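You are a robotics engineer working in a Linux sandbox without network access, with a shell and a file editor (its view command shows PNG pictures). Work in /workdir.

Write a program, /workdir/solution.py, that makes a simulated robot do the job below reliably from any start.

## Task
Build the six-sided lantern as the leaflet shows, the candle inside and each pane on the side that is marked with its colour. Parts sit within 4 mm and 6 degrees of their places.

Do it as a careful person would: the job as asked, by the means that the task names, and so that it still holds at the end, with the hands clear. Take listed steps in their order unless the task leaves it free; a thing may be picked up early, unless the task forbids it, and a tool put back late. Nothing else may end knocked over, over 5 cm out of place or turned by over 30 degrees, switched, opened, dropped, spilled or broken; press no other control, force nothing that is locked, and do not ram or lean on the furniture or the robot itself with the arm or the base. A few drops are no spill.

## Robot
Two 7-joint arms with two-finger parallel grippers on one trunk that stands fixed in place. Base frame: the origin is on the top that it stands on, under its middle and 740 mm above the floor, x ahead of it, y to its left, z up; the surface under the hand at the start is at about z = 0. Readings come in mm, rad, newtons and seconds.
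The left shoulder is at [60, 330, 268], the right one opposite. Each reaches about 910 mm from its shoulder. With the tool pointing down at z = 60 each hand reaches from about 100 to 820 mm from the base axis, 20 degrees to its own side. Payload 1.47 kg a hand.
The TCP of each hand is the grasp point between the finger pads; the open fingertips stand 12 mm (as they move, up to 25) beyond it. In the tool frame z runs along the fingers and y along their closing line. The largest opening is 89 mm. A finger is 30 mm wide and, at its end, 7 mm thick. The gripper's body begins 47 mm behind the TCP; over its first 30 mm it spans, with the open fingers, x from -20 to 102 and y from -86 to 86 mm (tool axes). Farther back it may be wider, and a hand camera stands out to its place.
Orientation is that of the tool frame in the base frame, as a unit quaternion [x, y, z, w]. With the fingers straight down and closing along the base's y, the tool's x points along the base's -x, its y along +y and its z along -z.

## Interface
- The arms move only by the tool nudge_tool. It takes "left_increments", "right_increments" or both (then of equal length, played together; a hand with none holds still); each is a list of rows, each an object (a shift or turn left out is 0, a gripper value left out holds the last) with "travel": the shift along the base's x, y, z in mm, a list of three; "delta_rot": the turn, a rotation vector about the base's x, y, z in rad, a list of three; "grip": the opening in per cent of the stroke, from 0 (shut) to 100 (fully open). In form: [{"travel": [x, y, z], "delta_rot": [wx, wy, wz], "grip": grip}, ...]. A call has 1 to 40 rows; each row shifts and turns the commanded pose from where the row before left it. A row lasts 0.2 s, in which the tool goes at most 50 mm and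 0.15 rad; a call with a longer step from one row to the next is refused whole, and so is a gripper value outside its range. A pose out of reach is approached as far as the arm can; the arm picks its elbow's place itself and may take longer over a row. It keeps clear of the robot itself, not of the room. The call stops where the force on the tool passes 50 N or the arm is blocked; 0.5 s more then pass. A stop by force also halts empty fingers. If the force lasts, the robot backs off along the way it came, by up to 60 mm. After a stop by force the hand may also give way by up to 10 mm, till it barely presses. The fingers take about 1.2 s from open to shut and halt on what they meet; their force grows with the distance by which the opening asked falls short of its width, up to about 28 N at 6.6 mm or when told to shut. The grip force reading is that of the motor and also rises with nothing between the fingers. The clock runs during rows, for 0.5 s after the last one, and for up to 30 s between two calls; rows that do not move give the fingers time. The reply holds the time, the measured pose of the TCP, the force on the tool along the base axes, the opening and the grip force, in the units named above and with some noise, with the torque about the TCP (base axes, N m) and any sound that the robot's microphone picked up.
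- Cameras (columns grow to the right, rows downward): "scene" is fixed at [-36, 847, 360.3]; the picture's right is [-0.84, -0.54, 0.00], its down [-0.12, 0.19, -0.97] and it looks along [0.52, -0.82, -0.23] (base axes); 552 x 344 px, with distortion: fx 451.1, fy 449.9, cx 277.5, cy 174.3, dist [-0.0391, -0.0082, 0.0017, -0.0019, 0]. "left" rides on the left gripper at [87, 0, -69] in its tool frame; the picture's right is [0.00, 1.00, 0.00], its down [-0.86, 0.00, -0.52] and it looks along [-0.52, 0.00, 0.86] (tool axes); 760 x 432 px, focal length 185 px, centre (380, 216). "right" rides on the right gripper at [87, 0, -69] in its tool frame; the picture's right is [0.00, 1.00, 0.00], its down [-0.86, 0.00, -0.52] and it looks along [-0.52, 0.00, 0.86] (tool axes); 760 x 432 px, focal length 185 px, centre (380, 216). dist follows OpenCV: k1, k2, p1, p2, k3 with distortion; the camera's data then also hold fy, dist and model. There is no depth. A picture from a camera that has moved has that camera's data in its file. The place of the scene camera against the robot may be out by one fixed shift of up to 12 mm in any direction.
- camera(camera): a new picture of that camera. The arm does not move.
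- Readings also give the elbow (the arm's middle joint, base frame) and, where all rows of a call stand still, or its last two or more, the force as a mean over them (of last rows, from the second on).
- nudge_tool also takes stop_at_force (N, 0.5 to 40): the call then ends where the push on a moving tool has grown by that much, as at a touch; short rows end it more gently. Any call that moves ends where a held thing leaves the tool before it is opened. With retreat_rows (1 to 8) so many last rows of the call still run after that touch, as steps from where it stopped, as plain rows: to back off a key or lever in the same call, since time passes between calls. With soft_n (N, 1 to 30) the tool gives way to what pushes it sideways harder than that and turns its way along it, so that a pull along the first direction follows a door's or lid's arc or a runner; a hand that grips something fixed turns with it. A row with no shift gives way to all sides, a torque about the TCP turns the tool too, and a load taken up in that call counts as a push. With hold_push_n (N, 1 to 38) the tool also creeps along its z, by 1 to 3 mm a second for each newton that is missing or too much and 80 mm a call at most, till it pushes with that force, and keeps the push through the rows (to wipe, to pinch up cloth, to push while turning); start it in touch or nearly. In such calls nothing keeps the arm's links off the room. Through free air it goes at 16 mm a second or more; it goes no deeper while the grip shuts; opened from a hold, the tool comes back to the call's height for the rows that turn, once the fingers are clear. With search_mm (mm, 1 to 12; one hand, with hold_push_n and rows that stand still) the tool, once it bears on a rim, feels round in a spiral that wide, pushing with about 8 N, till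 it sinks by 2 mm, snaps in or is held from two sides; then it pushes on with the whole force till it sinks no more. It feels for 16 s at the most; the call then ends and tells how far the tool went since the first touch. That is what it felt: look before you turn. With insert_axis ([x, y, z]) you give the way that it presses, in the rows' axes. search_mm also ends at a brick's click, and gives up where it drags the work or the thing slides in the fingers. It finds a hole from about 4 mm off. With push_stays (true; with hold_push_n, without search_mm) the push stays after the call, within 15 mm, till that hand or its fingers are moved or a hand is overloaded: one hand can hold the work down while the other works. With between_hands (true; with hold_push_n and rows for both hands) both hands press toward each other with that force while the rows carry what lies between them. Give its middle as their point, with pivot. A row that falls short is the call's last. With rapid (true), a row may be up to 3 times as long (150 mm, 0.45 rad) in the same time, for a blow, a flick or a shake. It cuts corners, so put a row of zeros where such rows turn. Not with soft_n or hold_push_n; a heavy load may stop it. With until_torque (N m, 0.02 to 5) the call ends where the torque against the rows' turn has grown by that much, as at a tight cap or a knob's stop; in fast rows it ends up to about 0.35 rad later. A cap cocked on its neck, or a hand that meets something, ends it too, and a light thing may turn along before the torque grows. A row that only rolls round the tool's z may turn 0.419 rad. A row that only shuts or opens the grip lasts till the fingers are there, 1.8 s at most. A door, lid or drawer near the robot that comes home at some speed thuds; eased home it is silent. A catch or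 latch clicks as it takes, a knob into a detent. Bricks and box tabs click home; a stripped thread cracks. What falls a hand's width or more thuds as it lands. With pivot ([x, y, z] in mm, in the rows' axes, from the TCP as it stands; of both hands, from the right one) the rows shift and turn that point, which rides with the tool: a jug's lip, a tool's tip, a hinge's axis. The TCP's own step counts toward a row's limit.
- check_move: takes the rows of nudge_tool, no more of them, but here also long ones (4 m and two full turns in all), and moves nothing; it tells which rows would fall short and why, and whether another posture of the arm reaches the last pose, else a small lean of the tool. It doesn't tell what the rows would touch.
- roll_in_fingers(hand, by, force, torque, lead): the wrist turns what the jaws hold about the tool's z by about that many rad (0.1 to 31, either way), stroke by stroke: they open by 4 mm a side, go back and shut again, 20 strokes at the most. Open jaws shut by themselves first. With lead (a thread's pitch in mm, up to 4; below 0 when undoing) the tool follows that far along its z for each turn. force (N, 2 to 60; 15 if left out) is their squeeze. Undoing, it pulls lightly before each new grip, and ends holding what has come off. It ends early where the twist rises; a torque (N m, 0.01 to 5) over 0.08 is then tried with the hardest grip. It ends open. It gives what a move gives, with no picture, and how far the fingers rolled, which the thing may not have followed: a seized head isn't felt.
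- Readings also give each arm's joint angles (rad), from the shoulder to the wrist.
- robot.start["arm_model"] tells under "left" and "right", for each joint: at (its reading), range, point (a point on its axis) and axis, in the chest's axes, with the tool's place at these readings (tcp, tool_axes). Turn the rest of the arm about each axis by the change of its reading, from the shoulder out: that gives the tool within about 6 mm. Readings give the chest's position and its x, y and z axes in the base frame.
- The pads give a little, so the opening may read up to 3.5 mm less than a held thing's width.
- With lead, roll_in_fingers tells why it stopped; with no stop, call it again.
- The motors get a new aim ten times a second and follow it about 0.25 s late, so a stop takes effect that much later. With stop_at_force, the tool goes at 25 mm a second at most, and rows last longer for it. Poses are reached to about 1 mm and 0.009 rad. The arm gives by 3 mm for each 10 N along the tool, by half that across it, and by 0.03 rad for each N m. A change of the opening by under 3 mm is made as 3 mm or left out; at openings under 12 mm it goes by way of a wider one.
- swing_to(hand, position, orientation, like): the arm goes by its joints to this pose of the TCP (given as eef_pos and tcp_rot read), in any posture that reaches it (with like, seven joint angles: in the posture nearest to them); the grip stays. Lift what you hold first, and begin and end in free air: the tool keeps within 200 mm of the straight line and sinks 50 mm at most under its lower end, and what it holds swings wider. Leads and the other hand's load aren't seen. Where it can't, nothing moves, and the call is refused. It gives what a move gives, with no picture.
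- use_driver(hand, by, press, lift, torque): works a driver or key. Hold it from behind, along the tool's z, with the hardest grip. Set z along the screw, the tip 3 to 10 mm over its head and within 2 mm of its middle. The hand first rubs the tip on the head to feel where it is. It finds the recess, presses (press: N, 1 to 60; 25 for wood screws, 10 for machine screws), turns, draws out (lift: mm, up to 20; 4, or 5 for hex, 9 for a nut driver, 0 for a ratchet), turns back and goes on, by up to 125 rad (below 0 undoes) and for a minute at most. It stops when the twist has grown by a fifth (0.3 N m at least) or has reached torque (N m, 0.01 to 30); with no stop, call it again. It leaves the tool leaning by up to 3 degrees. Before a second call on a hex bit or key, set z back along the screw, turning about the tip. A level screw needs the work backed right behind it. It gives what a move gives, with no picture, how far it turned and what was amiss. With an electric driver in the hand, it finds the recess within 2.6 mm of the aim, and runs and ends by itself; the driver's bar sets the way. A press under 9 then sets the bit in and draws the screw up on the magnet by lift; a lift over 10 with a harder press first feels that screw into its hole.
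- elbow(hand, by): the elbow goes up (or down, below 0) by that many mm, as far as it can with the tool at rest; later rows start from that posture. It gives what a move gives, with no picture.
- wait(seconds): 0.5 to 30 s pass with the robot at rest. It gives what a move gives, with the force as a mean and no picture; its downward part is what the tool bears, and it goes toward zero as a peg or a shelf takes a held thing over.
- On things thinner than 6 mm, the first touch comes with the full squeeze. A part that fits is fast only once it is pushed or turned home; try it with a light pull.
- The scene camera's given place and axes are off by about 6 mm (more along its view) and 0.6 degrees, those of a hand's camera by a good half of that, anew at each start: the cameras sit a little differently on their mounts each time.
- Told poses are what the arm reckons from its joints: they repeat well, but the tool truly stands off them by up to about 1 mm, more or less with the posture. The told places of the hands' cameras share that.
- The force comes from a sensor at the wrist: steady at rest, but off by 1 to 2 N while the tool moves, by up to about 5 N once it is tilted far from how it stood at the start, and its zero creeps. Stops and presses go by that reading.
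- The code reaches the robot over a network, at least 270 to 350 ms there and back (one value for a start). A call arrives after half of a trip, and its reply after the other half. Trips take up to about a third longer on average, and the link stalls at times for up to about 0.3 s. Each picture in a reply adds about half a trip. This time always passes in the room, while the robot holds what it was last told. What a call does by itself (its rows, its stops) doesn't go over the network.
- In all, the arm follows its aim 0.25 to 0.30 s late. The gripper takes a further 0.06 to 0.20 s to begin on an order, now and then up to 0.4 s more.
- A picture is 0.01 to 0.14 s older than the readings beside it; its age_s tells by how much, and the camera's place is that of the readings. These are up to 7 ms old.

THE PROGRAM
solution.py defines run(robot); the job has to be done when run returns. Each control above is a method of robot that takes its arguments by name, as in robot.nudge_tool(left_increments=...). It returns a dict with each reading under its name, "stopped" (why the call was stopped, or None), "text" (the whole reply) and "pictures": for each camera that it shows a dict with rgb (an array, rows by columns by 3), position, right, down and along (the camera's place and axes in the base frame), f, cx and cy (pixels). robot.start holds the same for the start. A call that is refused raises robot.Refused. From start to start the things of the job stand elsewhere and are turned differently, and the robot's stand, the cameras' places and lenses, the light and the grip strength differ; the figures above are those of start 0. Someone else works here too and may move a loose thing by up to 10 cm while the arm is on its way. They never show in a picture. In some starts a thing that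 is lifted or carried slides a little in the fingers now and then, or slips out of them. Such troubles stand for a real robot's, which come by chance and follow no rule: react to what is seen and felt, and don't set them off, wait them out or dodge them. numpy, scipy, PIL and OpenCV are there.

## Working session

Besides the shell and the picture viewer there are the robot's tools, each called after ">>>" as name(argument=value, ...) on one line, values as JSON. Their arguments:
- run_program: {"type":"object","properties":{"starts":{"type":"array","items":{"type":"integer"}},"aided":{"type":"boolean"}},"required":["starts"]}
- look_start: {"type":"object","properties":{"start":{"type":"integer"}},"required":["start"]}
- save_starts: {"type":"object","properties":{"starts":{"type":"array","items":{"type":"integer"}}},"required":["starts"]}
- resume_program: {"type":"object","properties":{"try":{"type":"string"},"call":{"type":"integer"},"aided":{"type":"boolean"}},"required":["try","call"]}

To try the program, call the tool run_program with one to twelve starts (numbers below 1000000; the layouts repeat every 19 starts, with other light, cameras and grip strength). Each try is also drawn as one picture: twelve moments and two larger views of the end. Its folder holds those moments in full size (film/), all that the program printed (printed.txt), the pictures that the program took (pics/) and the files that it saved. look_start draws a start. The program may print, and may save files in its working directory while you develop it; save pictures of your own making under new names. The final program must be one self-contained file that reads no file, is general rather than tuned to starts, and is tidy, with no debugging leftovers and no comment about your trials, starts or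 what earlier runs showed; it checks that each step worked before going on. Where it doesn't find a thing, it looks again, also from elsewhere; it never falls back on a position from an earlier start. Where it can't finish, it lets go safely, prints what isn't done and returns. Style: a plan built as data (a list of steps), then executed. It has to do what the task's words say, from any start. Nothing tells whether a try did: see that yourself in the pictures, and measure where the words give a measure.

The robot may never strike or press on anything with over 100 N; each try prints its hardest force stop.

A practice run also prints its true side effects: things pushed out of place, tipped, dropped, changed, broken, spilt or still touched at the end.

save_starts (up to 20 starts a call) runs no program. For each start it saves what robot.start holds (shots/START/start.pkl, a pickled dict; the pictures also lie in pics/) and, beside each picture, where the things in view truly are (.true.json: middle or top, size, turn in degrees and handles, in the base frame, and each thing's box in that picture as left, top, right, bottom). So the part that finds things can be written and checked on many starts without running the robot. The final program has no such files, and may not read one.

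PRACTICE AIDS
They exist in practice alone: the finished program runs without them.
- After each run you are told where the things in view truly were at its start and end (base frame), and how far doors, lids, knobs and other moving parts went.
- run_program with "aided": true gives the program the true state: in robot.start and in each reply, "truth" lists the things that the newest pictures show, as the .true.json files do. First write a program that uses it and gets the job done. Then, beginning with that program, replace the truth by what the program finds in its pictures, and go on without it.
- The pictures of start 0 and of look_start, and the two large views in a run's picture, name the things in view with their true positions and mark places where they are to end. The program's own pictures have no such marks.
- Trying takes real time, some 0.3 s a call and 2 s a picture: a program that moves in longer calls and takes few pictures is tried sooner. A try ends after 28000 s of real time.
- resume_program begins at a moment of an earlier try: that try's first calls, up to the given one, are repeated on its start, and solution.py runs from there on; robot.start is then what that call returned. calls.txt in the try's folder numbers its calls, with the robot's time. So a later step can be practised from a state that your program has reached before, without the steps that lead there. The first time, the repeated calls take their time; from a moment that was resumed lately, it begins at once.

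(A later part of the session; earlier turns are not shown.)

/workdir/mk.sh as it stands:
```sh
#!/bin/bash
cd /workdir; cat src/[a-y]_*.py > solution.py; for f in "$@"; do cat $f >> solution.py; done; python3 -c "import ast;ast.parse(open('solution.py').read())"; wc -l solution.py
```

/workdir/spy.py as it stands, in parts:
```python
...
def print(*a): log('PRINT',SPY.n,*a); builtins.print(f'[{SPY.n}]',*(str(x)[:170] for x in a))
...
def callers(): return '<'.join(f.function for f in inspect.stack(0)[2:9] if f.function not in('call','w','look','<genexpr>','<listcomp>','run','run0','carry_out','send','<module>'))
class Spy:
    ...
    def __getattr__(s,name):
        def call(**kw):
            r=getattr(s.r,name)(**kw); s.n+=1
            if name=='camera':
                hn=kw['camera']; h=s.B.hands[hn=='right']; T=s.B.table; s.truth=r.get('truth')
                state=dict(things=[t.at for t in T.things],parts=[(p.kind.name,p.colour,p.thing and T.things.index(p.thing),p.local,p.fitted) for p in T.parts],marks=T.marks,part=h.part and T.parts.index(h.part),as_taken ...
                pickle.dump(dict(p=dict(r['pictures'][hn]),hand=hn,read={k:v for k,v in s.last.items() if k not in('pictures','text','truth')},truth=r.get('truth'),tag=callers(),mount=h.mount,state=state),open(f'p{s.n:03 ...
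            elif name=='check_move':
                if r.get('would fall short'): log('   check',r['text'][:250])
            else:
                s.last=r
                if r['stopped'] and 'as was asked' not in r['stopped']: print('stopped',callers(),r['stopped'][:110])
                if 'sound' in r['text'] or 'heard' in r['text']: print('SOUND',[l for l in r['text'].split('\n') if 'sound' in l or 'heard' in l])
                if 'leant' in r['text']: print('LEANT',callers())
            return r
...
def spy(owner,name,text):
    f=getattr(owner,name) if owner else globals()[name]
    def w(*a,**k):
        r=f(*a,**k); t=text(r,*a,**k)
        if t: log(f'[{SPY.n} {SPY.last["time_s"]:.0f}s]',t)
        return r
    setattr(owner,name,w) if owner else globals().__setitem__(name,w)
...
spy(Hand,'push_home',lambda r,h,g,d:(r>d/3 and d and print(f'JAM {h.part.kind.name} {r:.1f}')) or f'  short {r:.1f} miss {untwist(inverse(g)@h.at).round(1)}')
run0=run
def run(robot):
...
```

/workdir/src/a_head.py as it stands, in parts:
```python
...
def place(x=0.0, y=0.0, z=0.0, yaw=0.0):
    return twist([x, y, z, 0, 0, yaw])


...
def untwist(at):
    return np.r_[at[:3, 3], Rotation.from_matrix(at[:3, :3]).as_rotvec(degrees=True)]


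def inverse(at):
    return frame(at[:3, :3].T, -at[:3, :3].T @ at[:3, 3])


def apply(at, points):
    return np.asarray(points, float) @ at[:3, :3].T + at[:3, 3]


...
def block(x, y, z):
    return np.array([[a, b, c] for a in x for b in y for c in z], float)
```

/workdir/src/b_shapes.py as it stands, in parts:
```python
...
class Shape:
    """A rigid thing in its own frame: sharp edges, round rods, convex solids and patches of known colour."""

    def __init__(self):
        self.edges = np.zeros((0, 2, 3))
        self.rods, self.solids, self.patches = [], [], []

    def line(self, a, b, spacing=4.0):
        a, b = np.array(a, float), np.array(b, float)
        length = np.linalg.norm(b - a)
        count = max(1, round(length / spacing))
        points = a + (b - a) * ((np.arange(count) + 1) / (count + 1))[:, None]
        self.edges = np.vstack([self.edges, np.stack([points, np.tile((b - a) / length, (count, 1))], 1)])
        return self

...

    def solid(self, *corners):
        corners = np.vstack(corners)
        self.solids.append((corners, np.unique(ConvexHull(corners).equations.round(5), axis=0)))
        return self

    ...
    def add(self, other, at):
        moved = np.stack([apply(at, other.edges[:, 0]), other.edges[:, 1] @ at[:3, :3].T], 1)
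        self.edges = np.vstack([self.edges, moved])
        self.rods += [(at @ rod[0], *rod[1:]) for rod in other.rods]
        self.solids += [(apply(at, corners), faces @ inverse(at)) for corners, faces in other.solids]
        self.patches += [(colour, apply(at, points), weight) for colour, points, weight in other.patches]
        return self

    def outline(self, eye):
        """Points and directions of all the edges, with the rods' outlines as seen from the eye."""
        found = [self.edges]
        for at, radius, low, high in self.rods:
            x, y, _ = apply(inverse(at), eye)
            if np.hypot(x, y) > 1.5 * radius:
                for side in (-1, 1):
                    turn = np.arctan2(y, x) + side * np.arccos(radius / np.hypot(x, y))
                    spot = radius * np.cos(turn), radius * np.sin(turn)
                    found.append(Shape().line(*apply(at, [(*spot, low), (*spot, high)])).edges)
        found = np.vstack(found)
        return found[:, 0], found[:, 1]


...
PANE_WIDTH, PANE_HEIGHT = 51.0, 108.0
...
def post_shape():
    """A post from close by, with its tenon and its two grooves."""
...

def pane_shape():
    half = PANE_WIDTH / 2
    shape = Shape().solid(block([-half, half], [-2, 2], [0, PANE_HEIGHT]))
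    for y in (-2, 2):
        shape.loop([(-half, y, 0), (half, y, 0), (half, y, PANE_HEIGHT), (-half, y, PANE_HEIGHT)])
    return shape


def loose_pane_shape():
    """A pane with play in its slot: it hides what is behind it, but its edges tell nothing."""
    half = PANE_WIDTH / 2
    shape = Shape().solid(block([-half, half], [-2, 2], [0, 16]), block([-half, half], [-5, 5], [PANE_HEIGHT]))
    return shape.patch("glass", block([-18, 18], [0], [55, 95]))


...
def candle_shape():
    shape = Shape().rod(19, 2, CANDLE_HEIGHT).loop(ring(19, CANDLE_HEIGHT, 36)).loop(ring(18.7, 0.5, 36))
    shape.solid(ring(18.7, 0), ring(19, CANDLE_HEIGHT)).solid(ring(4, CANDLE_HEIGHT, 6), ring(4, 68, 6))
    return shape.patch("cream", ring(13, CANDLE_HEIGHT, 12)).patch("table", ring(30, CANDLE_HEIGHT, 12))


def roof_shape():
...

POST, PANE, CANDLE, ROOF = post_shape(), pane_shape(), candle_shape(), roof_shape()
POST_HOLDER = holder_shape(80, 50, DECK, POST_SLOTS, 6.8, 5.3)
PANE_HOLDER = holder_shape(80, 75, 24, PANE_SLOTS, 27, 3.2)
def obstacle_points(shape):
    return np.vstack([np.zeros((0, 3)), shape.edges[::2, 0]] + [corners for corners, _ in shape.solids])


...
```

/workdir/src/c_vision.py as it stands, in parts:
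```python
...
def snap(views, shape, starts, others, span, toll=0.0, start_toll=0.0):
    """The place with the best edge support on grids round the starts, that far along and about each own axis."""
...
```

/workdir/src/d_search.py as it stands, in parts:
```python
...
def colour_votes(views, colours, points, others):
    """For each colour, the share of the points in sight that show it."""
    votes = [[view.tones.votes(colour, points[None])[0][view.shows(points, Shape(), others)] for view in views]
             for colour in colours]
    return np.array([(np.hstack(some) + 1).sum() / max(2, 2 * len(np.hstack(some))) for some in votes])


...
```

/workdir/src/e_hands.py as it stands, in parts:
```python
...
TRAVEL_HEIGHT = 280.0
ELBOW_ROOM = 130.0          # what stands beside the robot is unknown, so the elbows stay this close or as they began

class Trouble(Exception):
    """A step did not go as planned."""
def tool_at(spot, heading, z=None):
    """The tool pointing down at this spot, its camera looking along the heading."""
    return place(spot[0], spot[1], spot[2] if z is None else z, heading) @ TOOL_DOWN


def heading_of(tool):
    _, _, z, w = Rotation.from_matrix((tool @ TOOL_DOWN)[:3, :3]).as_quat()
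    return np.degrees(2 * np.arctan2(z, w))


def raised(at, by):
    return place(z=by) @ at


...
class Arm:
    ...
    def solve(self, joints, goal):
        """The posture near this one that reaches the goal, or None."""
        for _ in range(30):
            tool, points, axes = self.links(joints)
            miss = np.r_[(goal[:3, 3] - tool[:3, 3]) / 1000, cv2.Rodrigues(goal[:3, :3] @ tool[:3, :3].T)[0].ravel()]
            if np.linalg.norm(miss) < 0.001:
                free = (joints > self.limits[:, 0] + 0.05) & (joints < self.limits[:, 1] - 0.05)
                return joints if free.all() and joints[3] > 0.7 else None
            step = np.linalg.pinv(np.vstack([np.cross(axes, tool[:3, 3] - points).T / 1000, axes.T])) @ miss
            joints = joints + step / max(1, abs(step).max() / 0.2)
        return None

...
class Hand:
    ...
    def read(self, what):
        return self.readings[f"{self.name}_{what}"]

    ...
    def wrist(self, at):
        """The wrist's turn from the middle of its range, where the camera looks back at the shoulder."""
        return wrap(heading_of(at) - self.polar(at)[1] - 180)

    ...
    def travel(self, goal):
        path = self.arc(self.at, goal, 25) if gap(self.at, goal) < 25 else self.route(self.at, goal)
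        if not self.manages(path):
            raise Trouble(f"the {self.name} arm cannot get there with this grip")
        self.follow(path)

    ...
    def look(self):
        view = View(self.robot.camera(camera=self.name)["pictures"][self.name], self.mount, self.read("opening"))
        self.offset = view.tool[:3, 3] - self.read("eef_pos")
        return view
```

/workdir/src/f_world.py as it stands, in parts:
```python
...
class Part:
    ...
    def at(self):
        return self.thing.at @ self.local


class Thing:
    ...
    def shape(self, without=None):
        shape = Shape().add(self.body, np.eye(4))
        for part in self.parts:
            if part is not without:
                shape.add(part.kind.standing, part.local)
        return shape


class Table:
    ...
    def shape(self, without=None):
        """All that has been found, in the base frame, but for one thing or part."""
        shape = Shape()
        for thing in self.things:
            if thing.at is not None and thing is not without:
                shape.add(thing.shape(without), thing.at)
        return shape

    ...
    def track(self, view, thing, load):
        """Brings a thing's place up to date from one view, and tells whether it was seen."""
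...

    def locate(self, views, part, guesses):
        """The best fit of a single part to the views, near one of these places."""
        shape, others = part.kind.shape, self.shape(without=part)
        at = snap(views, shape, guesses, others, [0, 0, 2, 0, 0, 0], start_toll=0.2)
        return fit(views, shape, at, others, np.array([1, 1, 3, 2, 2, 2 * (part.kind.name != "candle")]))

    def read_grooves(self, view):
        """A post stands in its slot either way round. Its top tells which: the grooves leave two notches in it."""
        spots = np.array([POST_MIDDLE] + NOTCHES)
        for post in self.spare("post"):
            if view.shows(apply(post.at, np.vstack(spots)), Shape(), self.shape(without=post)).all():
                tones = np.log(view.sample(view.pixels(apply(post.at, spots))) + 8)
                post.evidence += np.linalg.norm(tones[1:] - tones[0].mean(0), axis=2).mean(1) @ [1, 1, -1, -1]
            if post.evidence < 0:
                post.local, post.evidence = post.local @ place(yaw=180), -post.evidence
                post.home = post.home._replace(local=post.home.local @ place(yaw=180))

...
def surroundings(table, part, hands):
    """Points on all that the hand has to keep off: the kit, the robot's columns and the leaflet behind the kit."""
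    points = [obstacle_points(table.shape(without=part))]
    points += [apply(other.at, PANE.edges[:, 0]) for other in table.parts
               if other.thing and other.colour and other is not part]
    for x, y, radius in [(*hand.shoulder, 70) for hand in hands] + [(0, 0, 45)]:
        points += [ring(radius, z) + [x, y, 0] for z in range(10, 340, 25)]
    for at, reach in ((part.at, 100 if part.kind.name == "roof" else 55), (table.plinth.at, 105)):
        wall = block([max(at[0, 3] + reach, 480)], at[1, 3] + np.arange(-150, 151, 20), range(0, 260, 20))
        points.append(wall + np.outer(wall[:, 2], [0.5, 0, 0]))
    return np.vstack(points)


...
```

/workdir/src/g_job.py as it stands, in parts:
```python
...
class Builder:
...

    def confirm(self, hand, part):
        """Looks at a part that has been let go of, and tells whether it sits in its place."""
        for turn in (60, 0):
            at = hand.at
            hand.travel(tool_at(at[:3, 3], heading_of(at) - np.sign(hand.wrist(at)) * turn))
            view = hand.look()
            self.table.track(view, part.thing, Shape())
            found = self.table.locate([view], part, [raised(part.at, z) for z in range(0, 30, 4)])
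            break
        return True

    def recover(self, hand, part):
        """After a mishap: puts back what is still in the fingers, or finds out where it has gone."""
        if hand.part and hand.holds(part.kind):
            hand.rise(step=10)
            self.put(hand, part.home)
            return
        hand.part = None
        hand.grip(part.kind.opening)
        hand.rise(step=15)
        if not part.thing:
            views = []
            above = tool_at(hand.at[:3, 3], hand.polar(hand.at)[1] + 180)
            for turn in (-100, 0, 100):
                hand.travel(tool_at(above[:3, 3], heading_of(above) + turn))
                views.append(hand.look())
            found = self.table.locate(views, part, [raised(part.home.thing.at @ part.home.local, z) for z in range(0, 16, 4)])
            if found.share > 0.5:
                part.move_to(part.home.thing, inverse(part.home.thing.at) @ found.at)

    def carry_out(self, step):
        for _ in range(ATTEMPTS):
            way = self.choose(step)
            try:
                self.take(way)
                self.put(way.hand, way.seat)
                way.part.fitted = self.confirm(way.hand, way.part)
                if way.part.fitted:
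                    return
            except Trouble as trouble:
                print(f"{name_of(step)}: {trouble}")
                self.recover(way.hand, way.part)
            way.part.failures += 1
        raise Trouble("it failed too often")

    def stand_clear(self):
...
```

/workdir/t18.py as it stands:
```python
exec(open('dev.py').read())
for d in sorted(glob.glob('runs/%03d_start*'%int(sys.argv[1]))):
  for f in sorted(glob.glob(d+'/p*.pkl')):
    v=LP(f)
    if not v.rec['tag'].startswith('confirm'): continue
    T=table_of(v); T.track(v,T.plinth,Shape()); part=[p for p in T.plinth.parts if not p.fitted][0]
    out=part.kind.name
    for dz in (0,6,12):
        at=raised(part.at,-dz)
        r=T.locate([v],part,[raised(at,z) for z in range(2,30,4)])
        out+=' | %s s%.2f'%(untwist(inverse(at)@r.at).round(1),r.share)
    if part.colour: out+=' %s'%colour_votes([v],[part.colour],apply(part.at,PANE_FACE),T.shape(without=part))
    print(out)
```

```bash
cd /workdir; python3 - <<'E'
p='src/b_shapes.py'; s=open(p).read()
s=s.replace('''sharp edges, round rods, convex solids and patches of known colour."""''','''sharp edges, round rods, clear slabs, convex solids and patches of colour."""''')
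s=s.replace('''        self.rods, self.solids, self.patches = [], [], []''','''        self.rods, self.slabs, self.solids, self.patches = [], [], [], []''')
s=s.replace('''    def solid(self, *corners):''','''    def slab(self, middle, half):
        self.slabs.append((middle, np.array(half)))
        return self.solid(apply(middle, block(*[(-h, h) for h in half])))

    def solid(self, *corners):''')
s=s.replace('''        self.solids += [(apply''','''        self.slabs += [(at @ middle, half) for middle, half in other.slabs]
        self.solids += [(apply''')
s=s.replace('''with the rods' outlines as seen from the eye."""''','''with the outlines of rods and slabs as seen from the eye."""''')
s=s.replace('''        found = np.vstack(found)
''','''        for at, half in self.slabs:
            for corner, axis in product(block(*[(-h, h) for h in half]), range(3)):
                facing = np.delete(np.sign(corner) * apply(inverse(at), eye) > half, axis)
                if corner[axis] < 0 and facing.sum() == 1:
                    found.append(Shape().line(*apply(at, [corner, corner + 2 * half * np.eye(3)[axis]])).edges)
        found = np.vstack(found)
''')
old=s[s.index('def pane_shape():'):s.index('def loose_pane_shape')]
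s=s.replace(old,'')
s=s.replace('''POST, PANE, CANDLE, ROOF = post_shape(), pane_shape(), candle_shape(), roof_shape()
''','''POST, CANDLE, ROOF = post_shape(), candle_shape(), roof_shape()
PANE = Shape().slab(place(z=PANE_HEIGHT / 2), [PANE_WIDTH / 2, 2, PANE_HEIGHT / 2])
''')
s=s.replace('''    return np.vstack([np.zeros((0, 3)), shape.edges[::2, 0]] + [corners for corners, _ in shape.solids])''',
'''    return np.vstack([np.zeros((0, 3)), shape.edges[::2, 0]] + [corners for corners, _ in shape.solids])''')
open(p,'w').write(s)
p='src/f_world.py'; s=open(p).read()
s=s.replace('''apply(other.at, PANE.edges[:, 0]) for''','''apply(other.at, PANE.outline([0, 99, 50])[0]) for''')
open(p,'w').write(s)
p='src/e_hands.py'; s=open(p).read()
s=s.replace('''                return joints if free.all() and joints[3] > 0.7 else None''','''                return joints if free.all() and joints[3] > 0.7 and np.hypot(*points[3, :2]) > TRUNK_ROOM else None''')
s=s.replace('''ELBOW_ROOM = 130.0 ''','''TRUNK_ROOM = 150.0          # the least distance of an elbow from the trunk's axis
ELBOW_ROOM = 130.0 ''')
open(p,'w').write(s)
E
python3 t18.py 20 | grep pane; python3 t11.py pane 2>&1 | tail -12; cat t13.py
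```

```text
pane | [ 0.  -0.2 10.5 -0.6 -0.1  0.5] s0.75 | [-0.   0.   4.7 -0.   0.2 -0.2] s1.00 | [-0.   0.  10.7 -0.   0.2 -0.2] s1.00 [0.98]
pane | [ 0.   0.  -0.2 -0.2  0.   0.1] s1.00 | [ 0.   0.   5.3 -0.  -0.  -0. ] s1.00 | [ 0.   0.  11.8 -0.2  0.   0.1] s1.00 [1.]
pane | [ 0.  -0.1 -0.3  0.4  0.  -0. ] s1.00 | [ 0.  -0.   4.7  0.   0.1 -0.1] s1.00 | [ 0.  -0.1 11.7  0.4  0.  -0. ] s1.00 [0.97]
pane | [ 0.  -0.  -0.3  0.4  0.  -0. ] s1.00 | [-0.  -0.   4.7  0.   0.  -0. ] s1.00 | [ 0.  -0.  11.7  0.4  0.  -0. ] s1.00 [0.98]
pane | [ 0.   0.  -0.1 -0.1  0.   0. ] s1.00 | [-0.   0.   5.6 -0.  -0.  -0. ] s1.00 | [ 0.   0.  11.9 -0.1  0.   0. ] s1.00 [1.]
pane | [-0.1  0.   9.   0.3 -0.8  0.3] s0.65 | [-0.  -0.   5.   0.   0.3 -0.4] s1.00 | [-0.  -0.  11.   0.   0.3 -0.4] s1.00 [0.93]
pane | [ 0.   0.  -0.2 -0.2  0.1  0.1] s1.00 | [ 0.  -0.   5.   0.   0.1  0.1] s1.00 | [ 0.   0.  11.8 -0.2  0.1  0.1] s1.00 [0.99]
pane | [ 0.  -0.  -0.2  0.2  0.2 -0.4] s1.00 | [ 0.   0.   5.1 -0.1  0.2 -0.2] s1.00 | [ 0.  -0.  11.8  0.2  0.2 -0.4] s1.00 [0.95]
pane | [ 0.   0.  -0.2 -0.3  0.   0. ] s1.00 | [-0.  0.  5. -0.  0.  0.] s1.00 | [ 0.   0.  11.8 -0.3  0.   0. ] s1.00 [0.97]
pane | [ 0.   0.  -0.2 -0.3  0.3  0.4] s1.00 | [ 0.  -0.   4.7  0.   0.2  0.3] s1.00 | [ 0.   0.  11.8 -0.3  0.3  0.4] s1.00 [0.99]
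pane | [-0.   0.  -0.2 -0.3  0.4  0.7] s1.00 | [-0.  -0.   5.   0.   0.4  0.6] s1.00 | [-0.   0.  11.8 -0.3  0.4  0.7] s1.00 [0.91]
pane | [ 0.  -0.1  8.8 -0.6  0.2 -0.2] s0.75 | [ 0.  -0.1 14.8 -0.6  0.2 -0.2] s0.75 | [ 0.  -0.1 20.8 -0.6  0.2 -0.2] s0.75 [0.66]
Traceback (most recent call last):
  File "/workdir/t11.py", line 9, in <module>
    h0=nominal(c); R=[]; part=Part(kind,None,None); part.colour=c['pics'][0]['name'].split()[0] if K=='pane' else None
                              ~~~~^^^^^^^^^^^^^^^^
TypeError: Part.__init__() takes 3 positional arguments but 4 were given
exec(open('dev.py').read())
import time,layouts
class Fake:
    def __init__(s,st): s.start=st
DD={int(d.split('start')[-1]):d for d in dirs()+['/workdir/runs/013_start8']}
def layout(s):
    if s in DD: return truth_of(DD[s])
    T=layouts.things(s)
    def g(n):
        c=[place(*t['centre'][:2],0,t['yaw']) for t in T if t['name']==n]
        if c: return c[0]
        c={tuple(t['centre']):t for t in T if t['name'].endswith(n.split()[0])}
        return place(*np.mean([k[:2] for k in c],0),0,list(c.values())[0]['yaw'])
    return {k:g(n) for k,n in dict(plinth='lantern plinth',posts='post holder',panes='pane holder',candle='flameless votive',roof='lantern roof').items()}
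for s in map(int,sys.argv[1:]):
    st=pickle.load(open(f'shots/{s}/start.pkl','rb')); H=[Hand(Fake(st),n,st) for n in('left','right')]
    W=layout(s); T=Table(); t=time.time()
    for th,k in zip(T.things,('plinth','roof','posts','panes','candle')): th.at=W[k]
    for p,c in zip(T.things[3].parts,'oggbbo'): p.colour=c
    steps=[('candle',None,[place(z=8)])]+[('post',None,SOCKETS)]*6+[('pane','ogb'[k%3],[SIDES[k]]) for k in(2,1,0,5,4,3)]+[('roof',None,[place(z=122)])]
    out=f'{s}:'
    for kind,col,seats in steps:
        seats=[a for a in seats if not any(p.kind.name==kind and gap(p.local,a)<5 for p in T.plinth.parts)]
        part=min(T.spare(kind,col),key=lambda p:min(h.polar(p.at)[0] for h in H))
        w=next(ways(T,part,seats,H),None)
        if w is None: out+=f' {kind}:NONE(r{min(h.polar(part.at)[0] for h in H):.0f})'; part.move_to(T.plinth,seats[0]); continue
        q=w.joints; so=0
        for g in w.path: q=w.hand.arm.solve(q,g); so=max(so,w.hand.arm.sticks_out(q))
        ob=surroundings(T,part,H); hs=gripper_shape(part.kind.opening-3).solid(CAMERA_HOUSING)
        cr=[crowding(hs,a,ob) for a in(part.at@w.grip,T.plinth.at@w.seat@w.grip)]
        f=''
        if lean_of(w.grip)>1: f+=f't{lean_of(w.grip):.0f}r{w.hand.polar(part.at)[0]:.0f}'
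        if kind=='post' and round(wrap(heading_of(w.grip))) not in GROOVE_IN_SIGHT: f+='!turn'
        if so>w.hand.elbow_room+1: f+=f'!e{so:.0f}'
        if max(cr)>(7.5 if kind=='pane' else 4): f+='!c%.0f/%.0f'%tuple(cr)
        out+=f' {w.hand.name[0].upper()}{f}'
        part.move_to(T.plinth,w.seat)
    print(out,'%.0fs'%(time.time()-t),flush=True)
```

```bash
cd /workdir; python3 - <<'E'
p='src/f_world.py'; s=open(p).read()
old=s[s.index('    def locate(self'):s.index('    def read_grooves')]
s=s.replace(old,'''    def locate(self, views, part, guesses):
        """The best fit of a single part to the views, near one of these places; the earlier ones are likelier."""
        shape, others = part.kind.shape, self.shape(without=part)
        freedom = np.array([1, 1, 3, 2, 2, 2 * (part.kind.name != "candle")])
        fits = [fit(views, shape, snap(views, shape, [at], others, [0, 0, 2, 0, 0, 0]), others, freedom) for at in guesses]
        return fits[np.argmax([found.share - 0.02 * k for k, found in enumerate(fits)])]

    def sits(self, views, part):
        """Whether the views show the part down in its seat."""
        found = self.locate(views, part, [raised(part.at, z) for z in range(0, 17, 4)])
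        miss = untwist(inverse(part.at) @ found.at)
        if part.colour and colour_votes(views, [part.colour], apply(part.at, PANE_FACE), self.shape(without=part)) < 0.4:
            return False
        return found.share > 0.6 and np.linalg.norm(miss[:3]) < 3.5 and np.linalg.norm(miss[3:]) < 5

''')
open(p,'w').write(s)
p='src/g_job.py'; s=open(p).read()
old=s[s.index('    def confirm(self'):s.index('    def recover')]
s=s.replace(old,'''    def confirm(self, hand, part):
        """Looks at a part that has been let go of, from up to three sides, till it is seen to sit in its place."""
        spot, heading, inward = hand.at[:3, 3], heading_of(hand.at), -np.sign(hand.wrist(hand.at))
        for turn in (60, 100, 140):
            hand.travel(tool_at(spot, heading + inward * turn))
            view = hand.look()
            if self.table.track(view, part.thing, Shape()) and self.table.sits([view], part):
                return
        raise Trouble("it does not sit in its place")

''')
s=s.replace('''                way.part.fitted = self.confirm(way.hand, way.part)
                if way.part.fitted:
                    return
''','''                self.confirm(way.hand, way.part)
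                way.part.fitted = True
                return
''')
s=s.replace('''                self.recover(way.hand, way.part)
            way.part.failures += 1
''','''                way.part.failures += 1
                self.recover(way.hand, way.part)
''')
open(p,'w').write(s)
p='spy.py'; s=open(p).read()
s=s.replace('''run0=run''','''spy(Table,'sits',lambda r,T,v,p:None if r else print('NOT SITTING',p.kind.name))
spy(Hand,'look',lambda r,h:None)
def strays():
    out=[]
    for t in SPY.truth or []:
        if t['name'].split()[-1] in('post','pane','votive','roof') and (t['tilt']>4): out.append((t['name'],t['centre'],t['yaw'],t['tilt']))
    return out
spy(Builder,'recover',lambda r,B,h,p:print('RECOVERED',p.thing and p.thing.name,strays()))
run0=run''')
s=s.replace("""print('stopped',callers(),r['stopped'][:110])""","""print('stopped',callers(),r['stopped'][:70],r['left_eef_pos' if 'left hand' in r['stopped'] else 'right_eef_pos'])
                if 'out of reach' in r['text']: print('REACH',callers(),[l for l in r['text'].split('\\n') if 'out of reach' in l][0][50:])""")
open(p,'w').write(s)
E
sed -i 's/range(2,30,4)/range(0,17,4)/' t18.py; python3 t18.py 20 | cut -c1-140;  ./mk.sh spy.py
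```

```text
candle | [ 0.  -0.1  0.2 -0.2  0.2  0. ] s1.00 | [-0.2 -0.2  5.8 -0.2  0.2 -0. ] s1.00 | [-0.1 -0.1 12.1 -0.2  0.2 -0. ] s1.00
post | [ 0.  -0.2  0.2 -0.1 -0.1  0. ] s0.93 | [ 0.  -0.2  6.1 -0.  -0.2  0. ] s0.93 | [ 0.  -0.2 12.2 -0.1 -0.1  0. ] s0.93
post | [ 0.2  0.3  0.9  0.  -0.2 -0.4] s0.96 | [ 0.2  0.3  6.7  0.1 -0.2 -0.5] s0.96 | [ 0.2  0.3 12.3  0.1 -0.  -0.5] s0.96
post | [-0.1  0.   0.2 -0.  -0.1  0.3] s0.98 | [-0.1 -0.   6.   0.  -0.2  0.3] s0.98 | [-0.1  0.  12.2 -0.  -0.1  0.3] s0.98
post | [ 0.1  0.2  0.3  0.1 -0.1  0.2] s0.92 | [ 0.1  0.2  6.2  0.  -0.1  0.2] s0.92 | [ 0.1  0.1 11.7 -0.1  0.1  0.3] s0.92
post | [-0.1 -0.   0.3 -0.1  0.1 -0.3] s0.96 | [-0.2 -0.   6.1 -0.1 -0.  -0.3] s0.96 | [-0.1 -0.  12.3 -0.1  0.1 -0.3] s0.96
post | [-0.1 -0.2  0.9 -0.1  0.2 -0. ] s0.93 | [-0.1 -0.2  6.8 -0.1  0.2 -0. ] s0.93 | [-0.1 -0.2 12.9 -0.1  0.2 -0. ] s0.93
pane | [-0.   0.  -1.3 -0.   0.2 -0.2] s1.00 | [ 0.  -0.  -2.1  0.1  0.  -0. ] s1.00 | [-0.   0.1  2.3 -0.4 -0.1  0.2] s1.00 [0.98]
pane | [ 0.   0.  -0.7 -0.  -0.  -0. ] s1.00 | [ 0.   0.   5.3 -0.  -0.  -0. ] s1.00 | [ 0.  -0.  10.3  0.3 -0.  -0.1] s1.00 [1.]
pane | [ 0.  -0.  -1.3  0.   0.1 -0.1] s1.00 | [ 0.  -0.   1.3  0.1  0.2 -0.3] s1.00 | [ 0.   0.   6.3 -0.3  0.  -0.1] s1.00 [0.97]
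pane | [-0.  -0.  -1.3  0.   0.  -0. ] s1.00 | [-0.  -0.   4.7  0.   0.  -0. ] s1.00 | [ 0.   0.  10.1 -0.2  0.  -0. ] s1.00 [0.98]
pane | [-0.   0.  -0.4 -0.  -0.  -0. ] s1.00 | [ 0.  -0.   0.6  0.4 -0.  -0. ] s1.00 | [ 0.  -0.1 10.4  0.4  0.4  0.6] s1.00 [1.]
pane | [-0.  -0.  -1.   0.   0.3 -0.4] s1.00 | [ 0.   0.   0.8 -0.1 -0.1  0.1] s1.00 | [-0.   0.   6.3 -0.3 -0.   0.1] s1.00 [0.93]
roof | [ 0.2  0.   0.7 -0.2  0.2 -0.1] s0.99 | [ 0.2 -0.   6.6 -0.3  0.3 -0.1] s0.99 | [ 0.1 -0.  12.4 -0.3  0.4 -0.1] s0.98
candle | [ 0.3  0.   0.5 -0.3  0.8 -0. ] s0.96 | [ 0.1 -0.1  6.2 -0.3  0.7  0. ] s0.98 | [ 0.2 -0.  12.4 -0.3  0.7 -0. ] s0.96
post | [ 0.1  0.1  0.5  0.  -0.   0.9] s0.96 | [0.1 0.1 6.3 0.1 0.  0.8] s0.96 | [ 0.1  0.1 11.9  0.1  0.1  0.8] s0.96
post | [-0.  -0.1  0.9 -0.1  0.1  0. ] s0.84 | [-0.3 -0.1  5.   0.2 -0.3  0. ] s0.83 | [-0.2 -0.1 12.1  0.1 -0.1  0. ] s0.84
post | [ 0.1 -0.   0.  -0.1  0.1 -0.6] s0.92 | [ 0.1 -0.   5.9 -0.2  0.1 -0.6] s0.92 | [ 0.1 -0.  11.4 -0.2  0.3 -0.5] s0.92
post | [ 0.2 -0.1  0.5  0.  -0.1 -0.6] s0.92 | [ 0.2 -0.   5.4 -0.1  0.3 -0.5] s0.91 | [ 0.2 -0.1 11.9 -0.1  0.1 -0.6] s0.91
post | [-0.2  0.   1.1 -0.1  0.4  0.1] s0.91 | [-0.2  0.   7.  -0.1  0.3  0.1] s0.91 | [-0.2  0.  12.4  0.   0.2  0.1] s0.92
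post | [-0.1 -0.   0.7  0.1  0.   0.2] s0.85 | [-0.1  0.1  5.3 -0.4  0.1  0.1] s0.85 | [-0.1  0.1 10.6 -0.6  0.1 -0.1] s0.85
pane | [ 0.  -0.  -1.   0.   0.1  0.1] s1.00 | [-0.  -0.1  2.6  0.8 -0.1 -0.2] s1.00 | [ 0.  -0.  10.2  0.3 -0.2 -0.3] s1.00 [0.99]
pane | [ 0.   0.  -0.9 -0.1  0.2 -0.2] s1.00 | [ 0.   0.   5.1 -0.1  0.2 -0.2] s1.00 | [ 0.   0.  10.3 -0.3  0.2 -0.2] s1.00 [0.95]
pane | [-0.  0. -1. -0.  0.  0.] s1.00 | [ 0.  -0.   1.   0.1  0.1  0.1] s1.00 | [ 0.  -0.  10.2  0.2  0.   0. ] s1.00 [0.97]
pane | [ 0.  -0.  -1.3  0.   0.2  0.3] s1.00 | [ 0.  -0.   4.7  0.   0.2  0.3] s1.00 | [ 0.  -0.  10.1  0.2  0.   0.1] s1.00 [0.99]
pane | [-0.  -0.  -1.   0.   0.4  0.6] s1.00 | [-0.  -0.   5.   0.   0.4  0.6] s1.00 | [ 0.  -0.  10.2  0.3  0.4  0.6] s1.00 [0.91]
pane | [ 0. -0. -1.  0.  0. -0.] s1.00 | [ 0. -0.  5.  0.  0. -0.] s1.00 | [ 0.   0.   6.2 -0.2  0.1 -0.1] s1.00 [0.66]
roof | [ 0.  -0.3  0.9  0.5 -0.   0.2] s0.99 | [ 0.  -0.2  6.8  0.6  0.   0.2] s0.99 | [-0.1 -0.1 12.3  1.   0.2  0.2] s0.99
1333 solution.py
```

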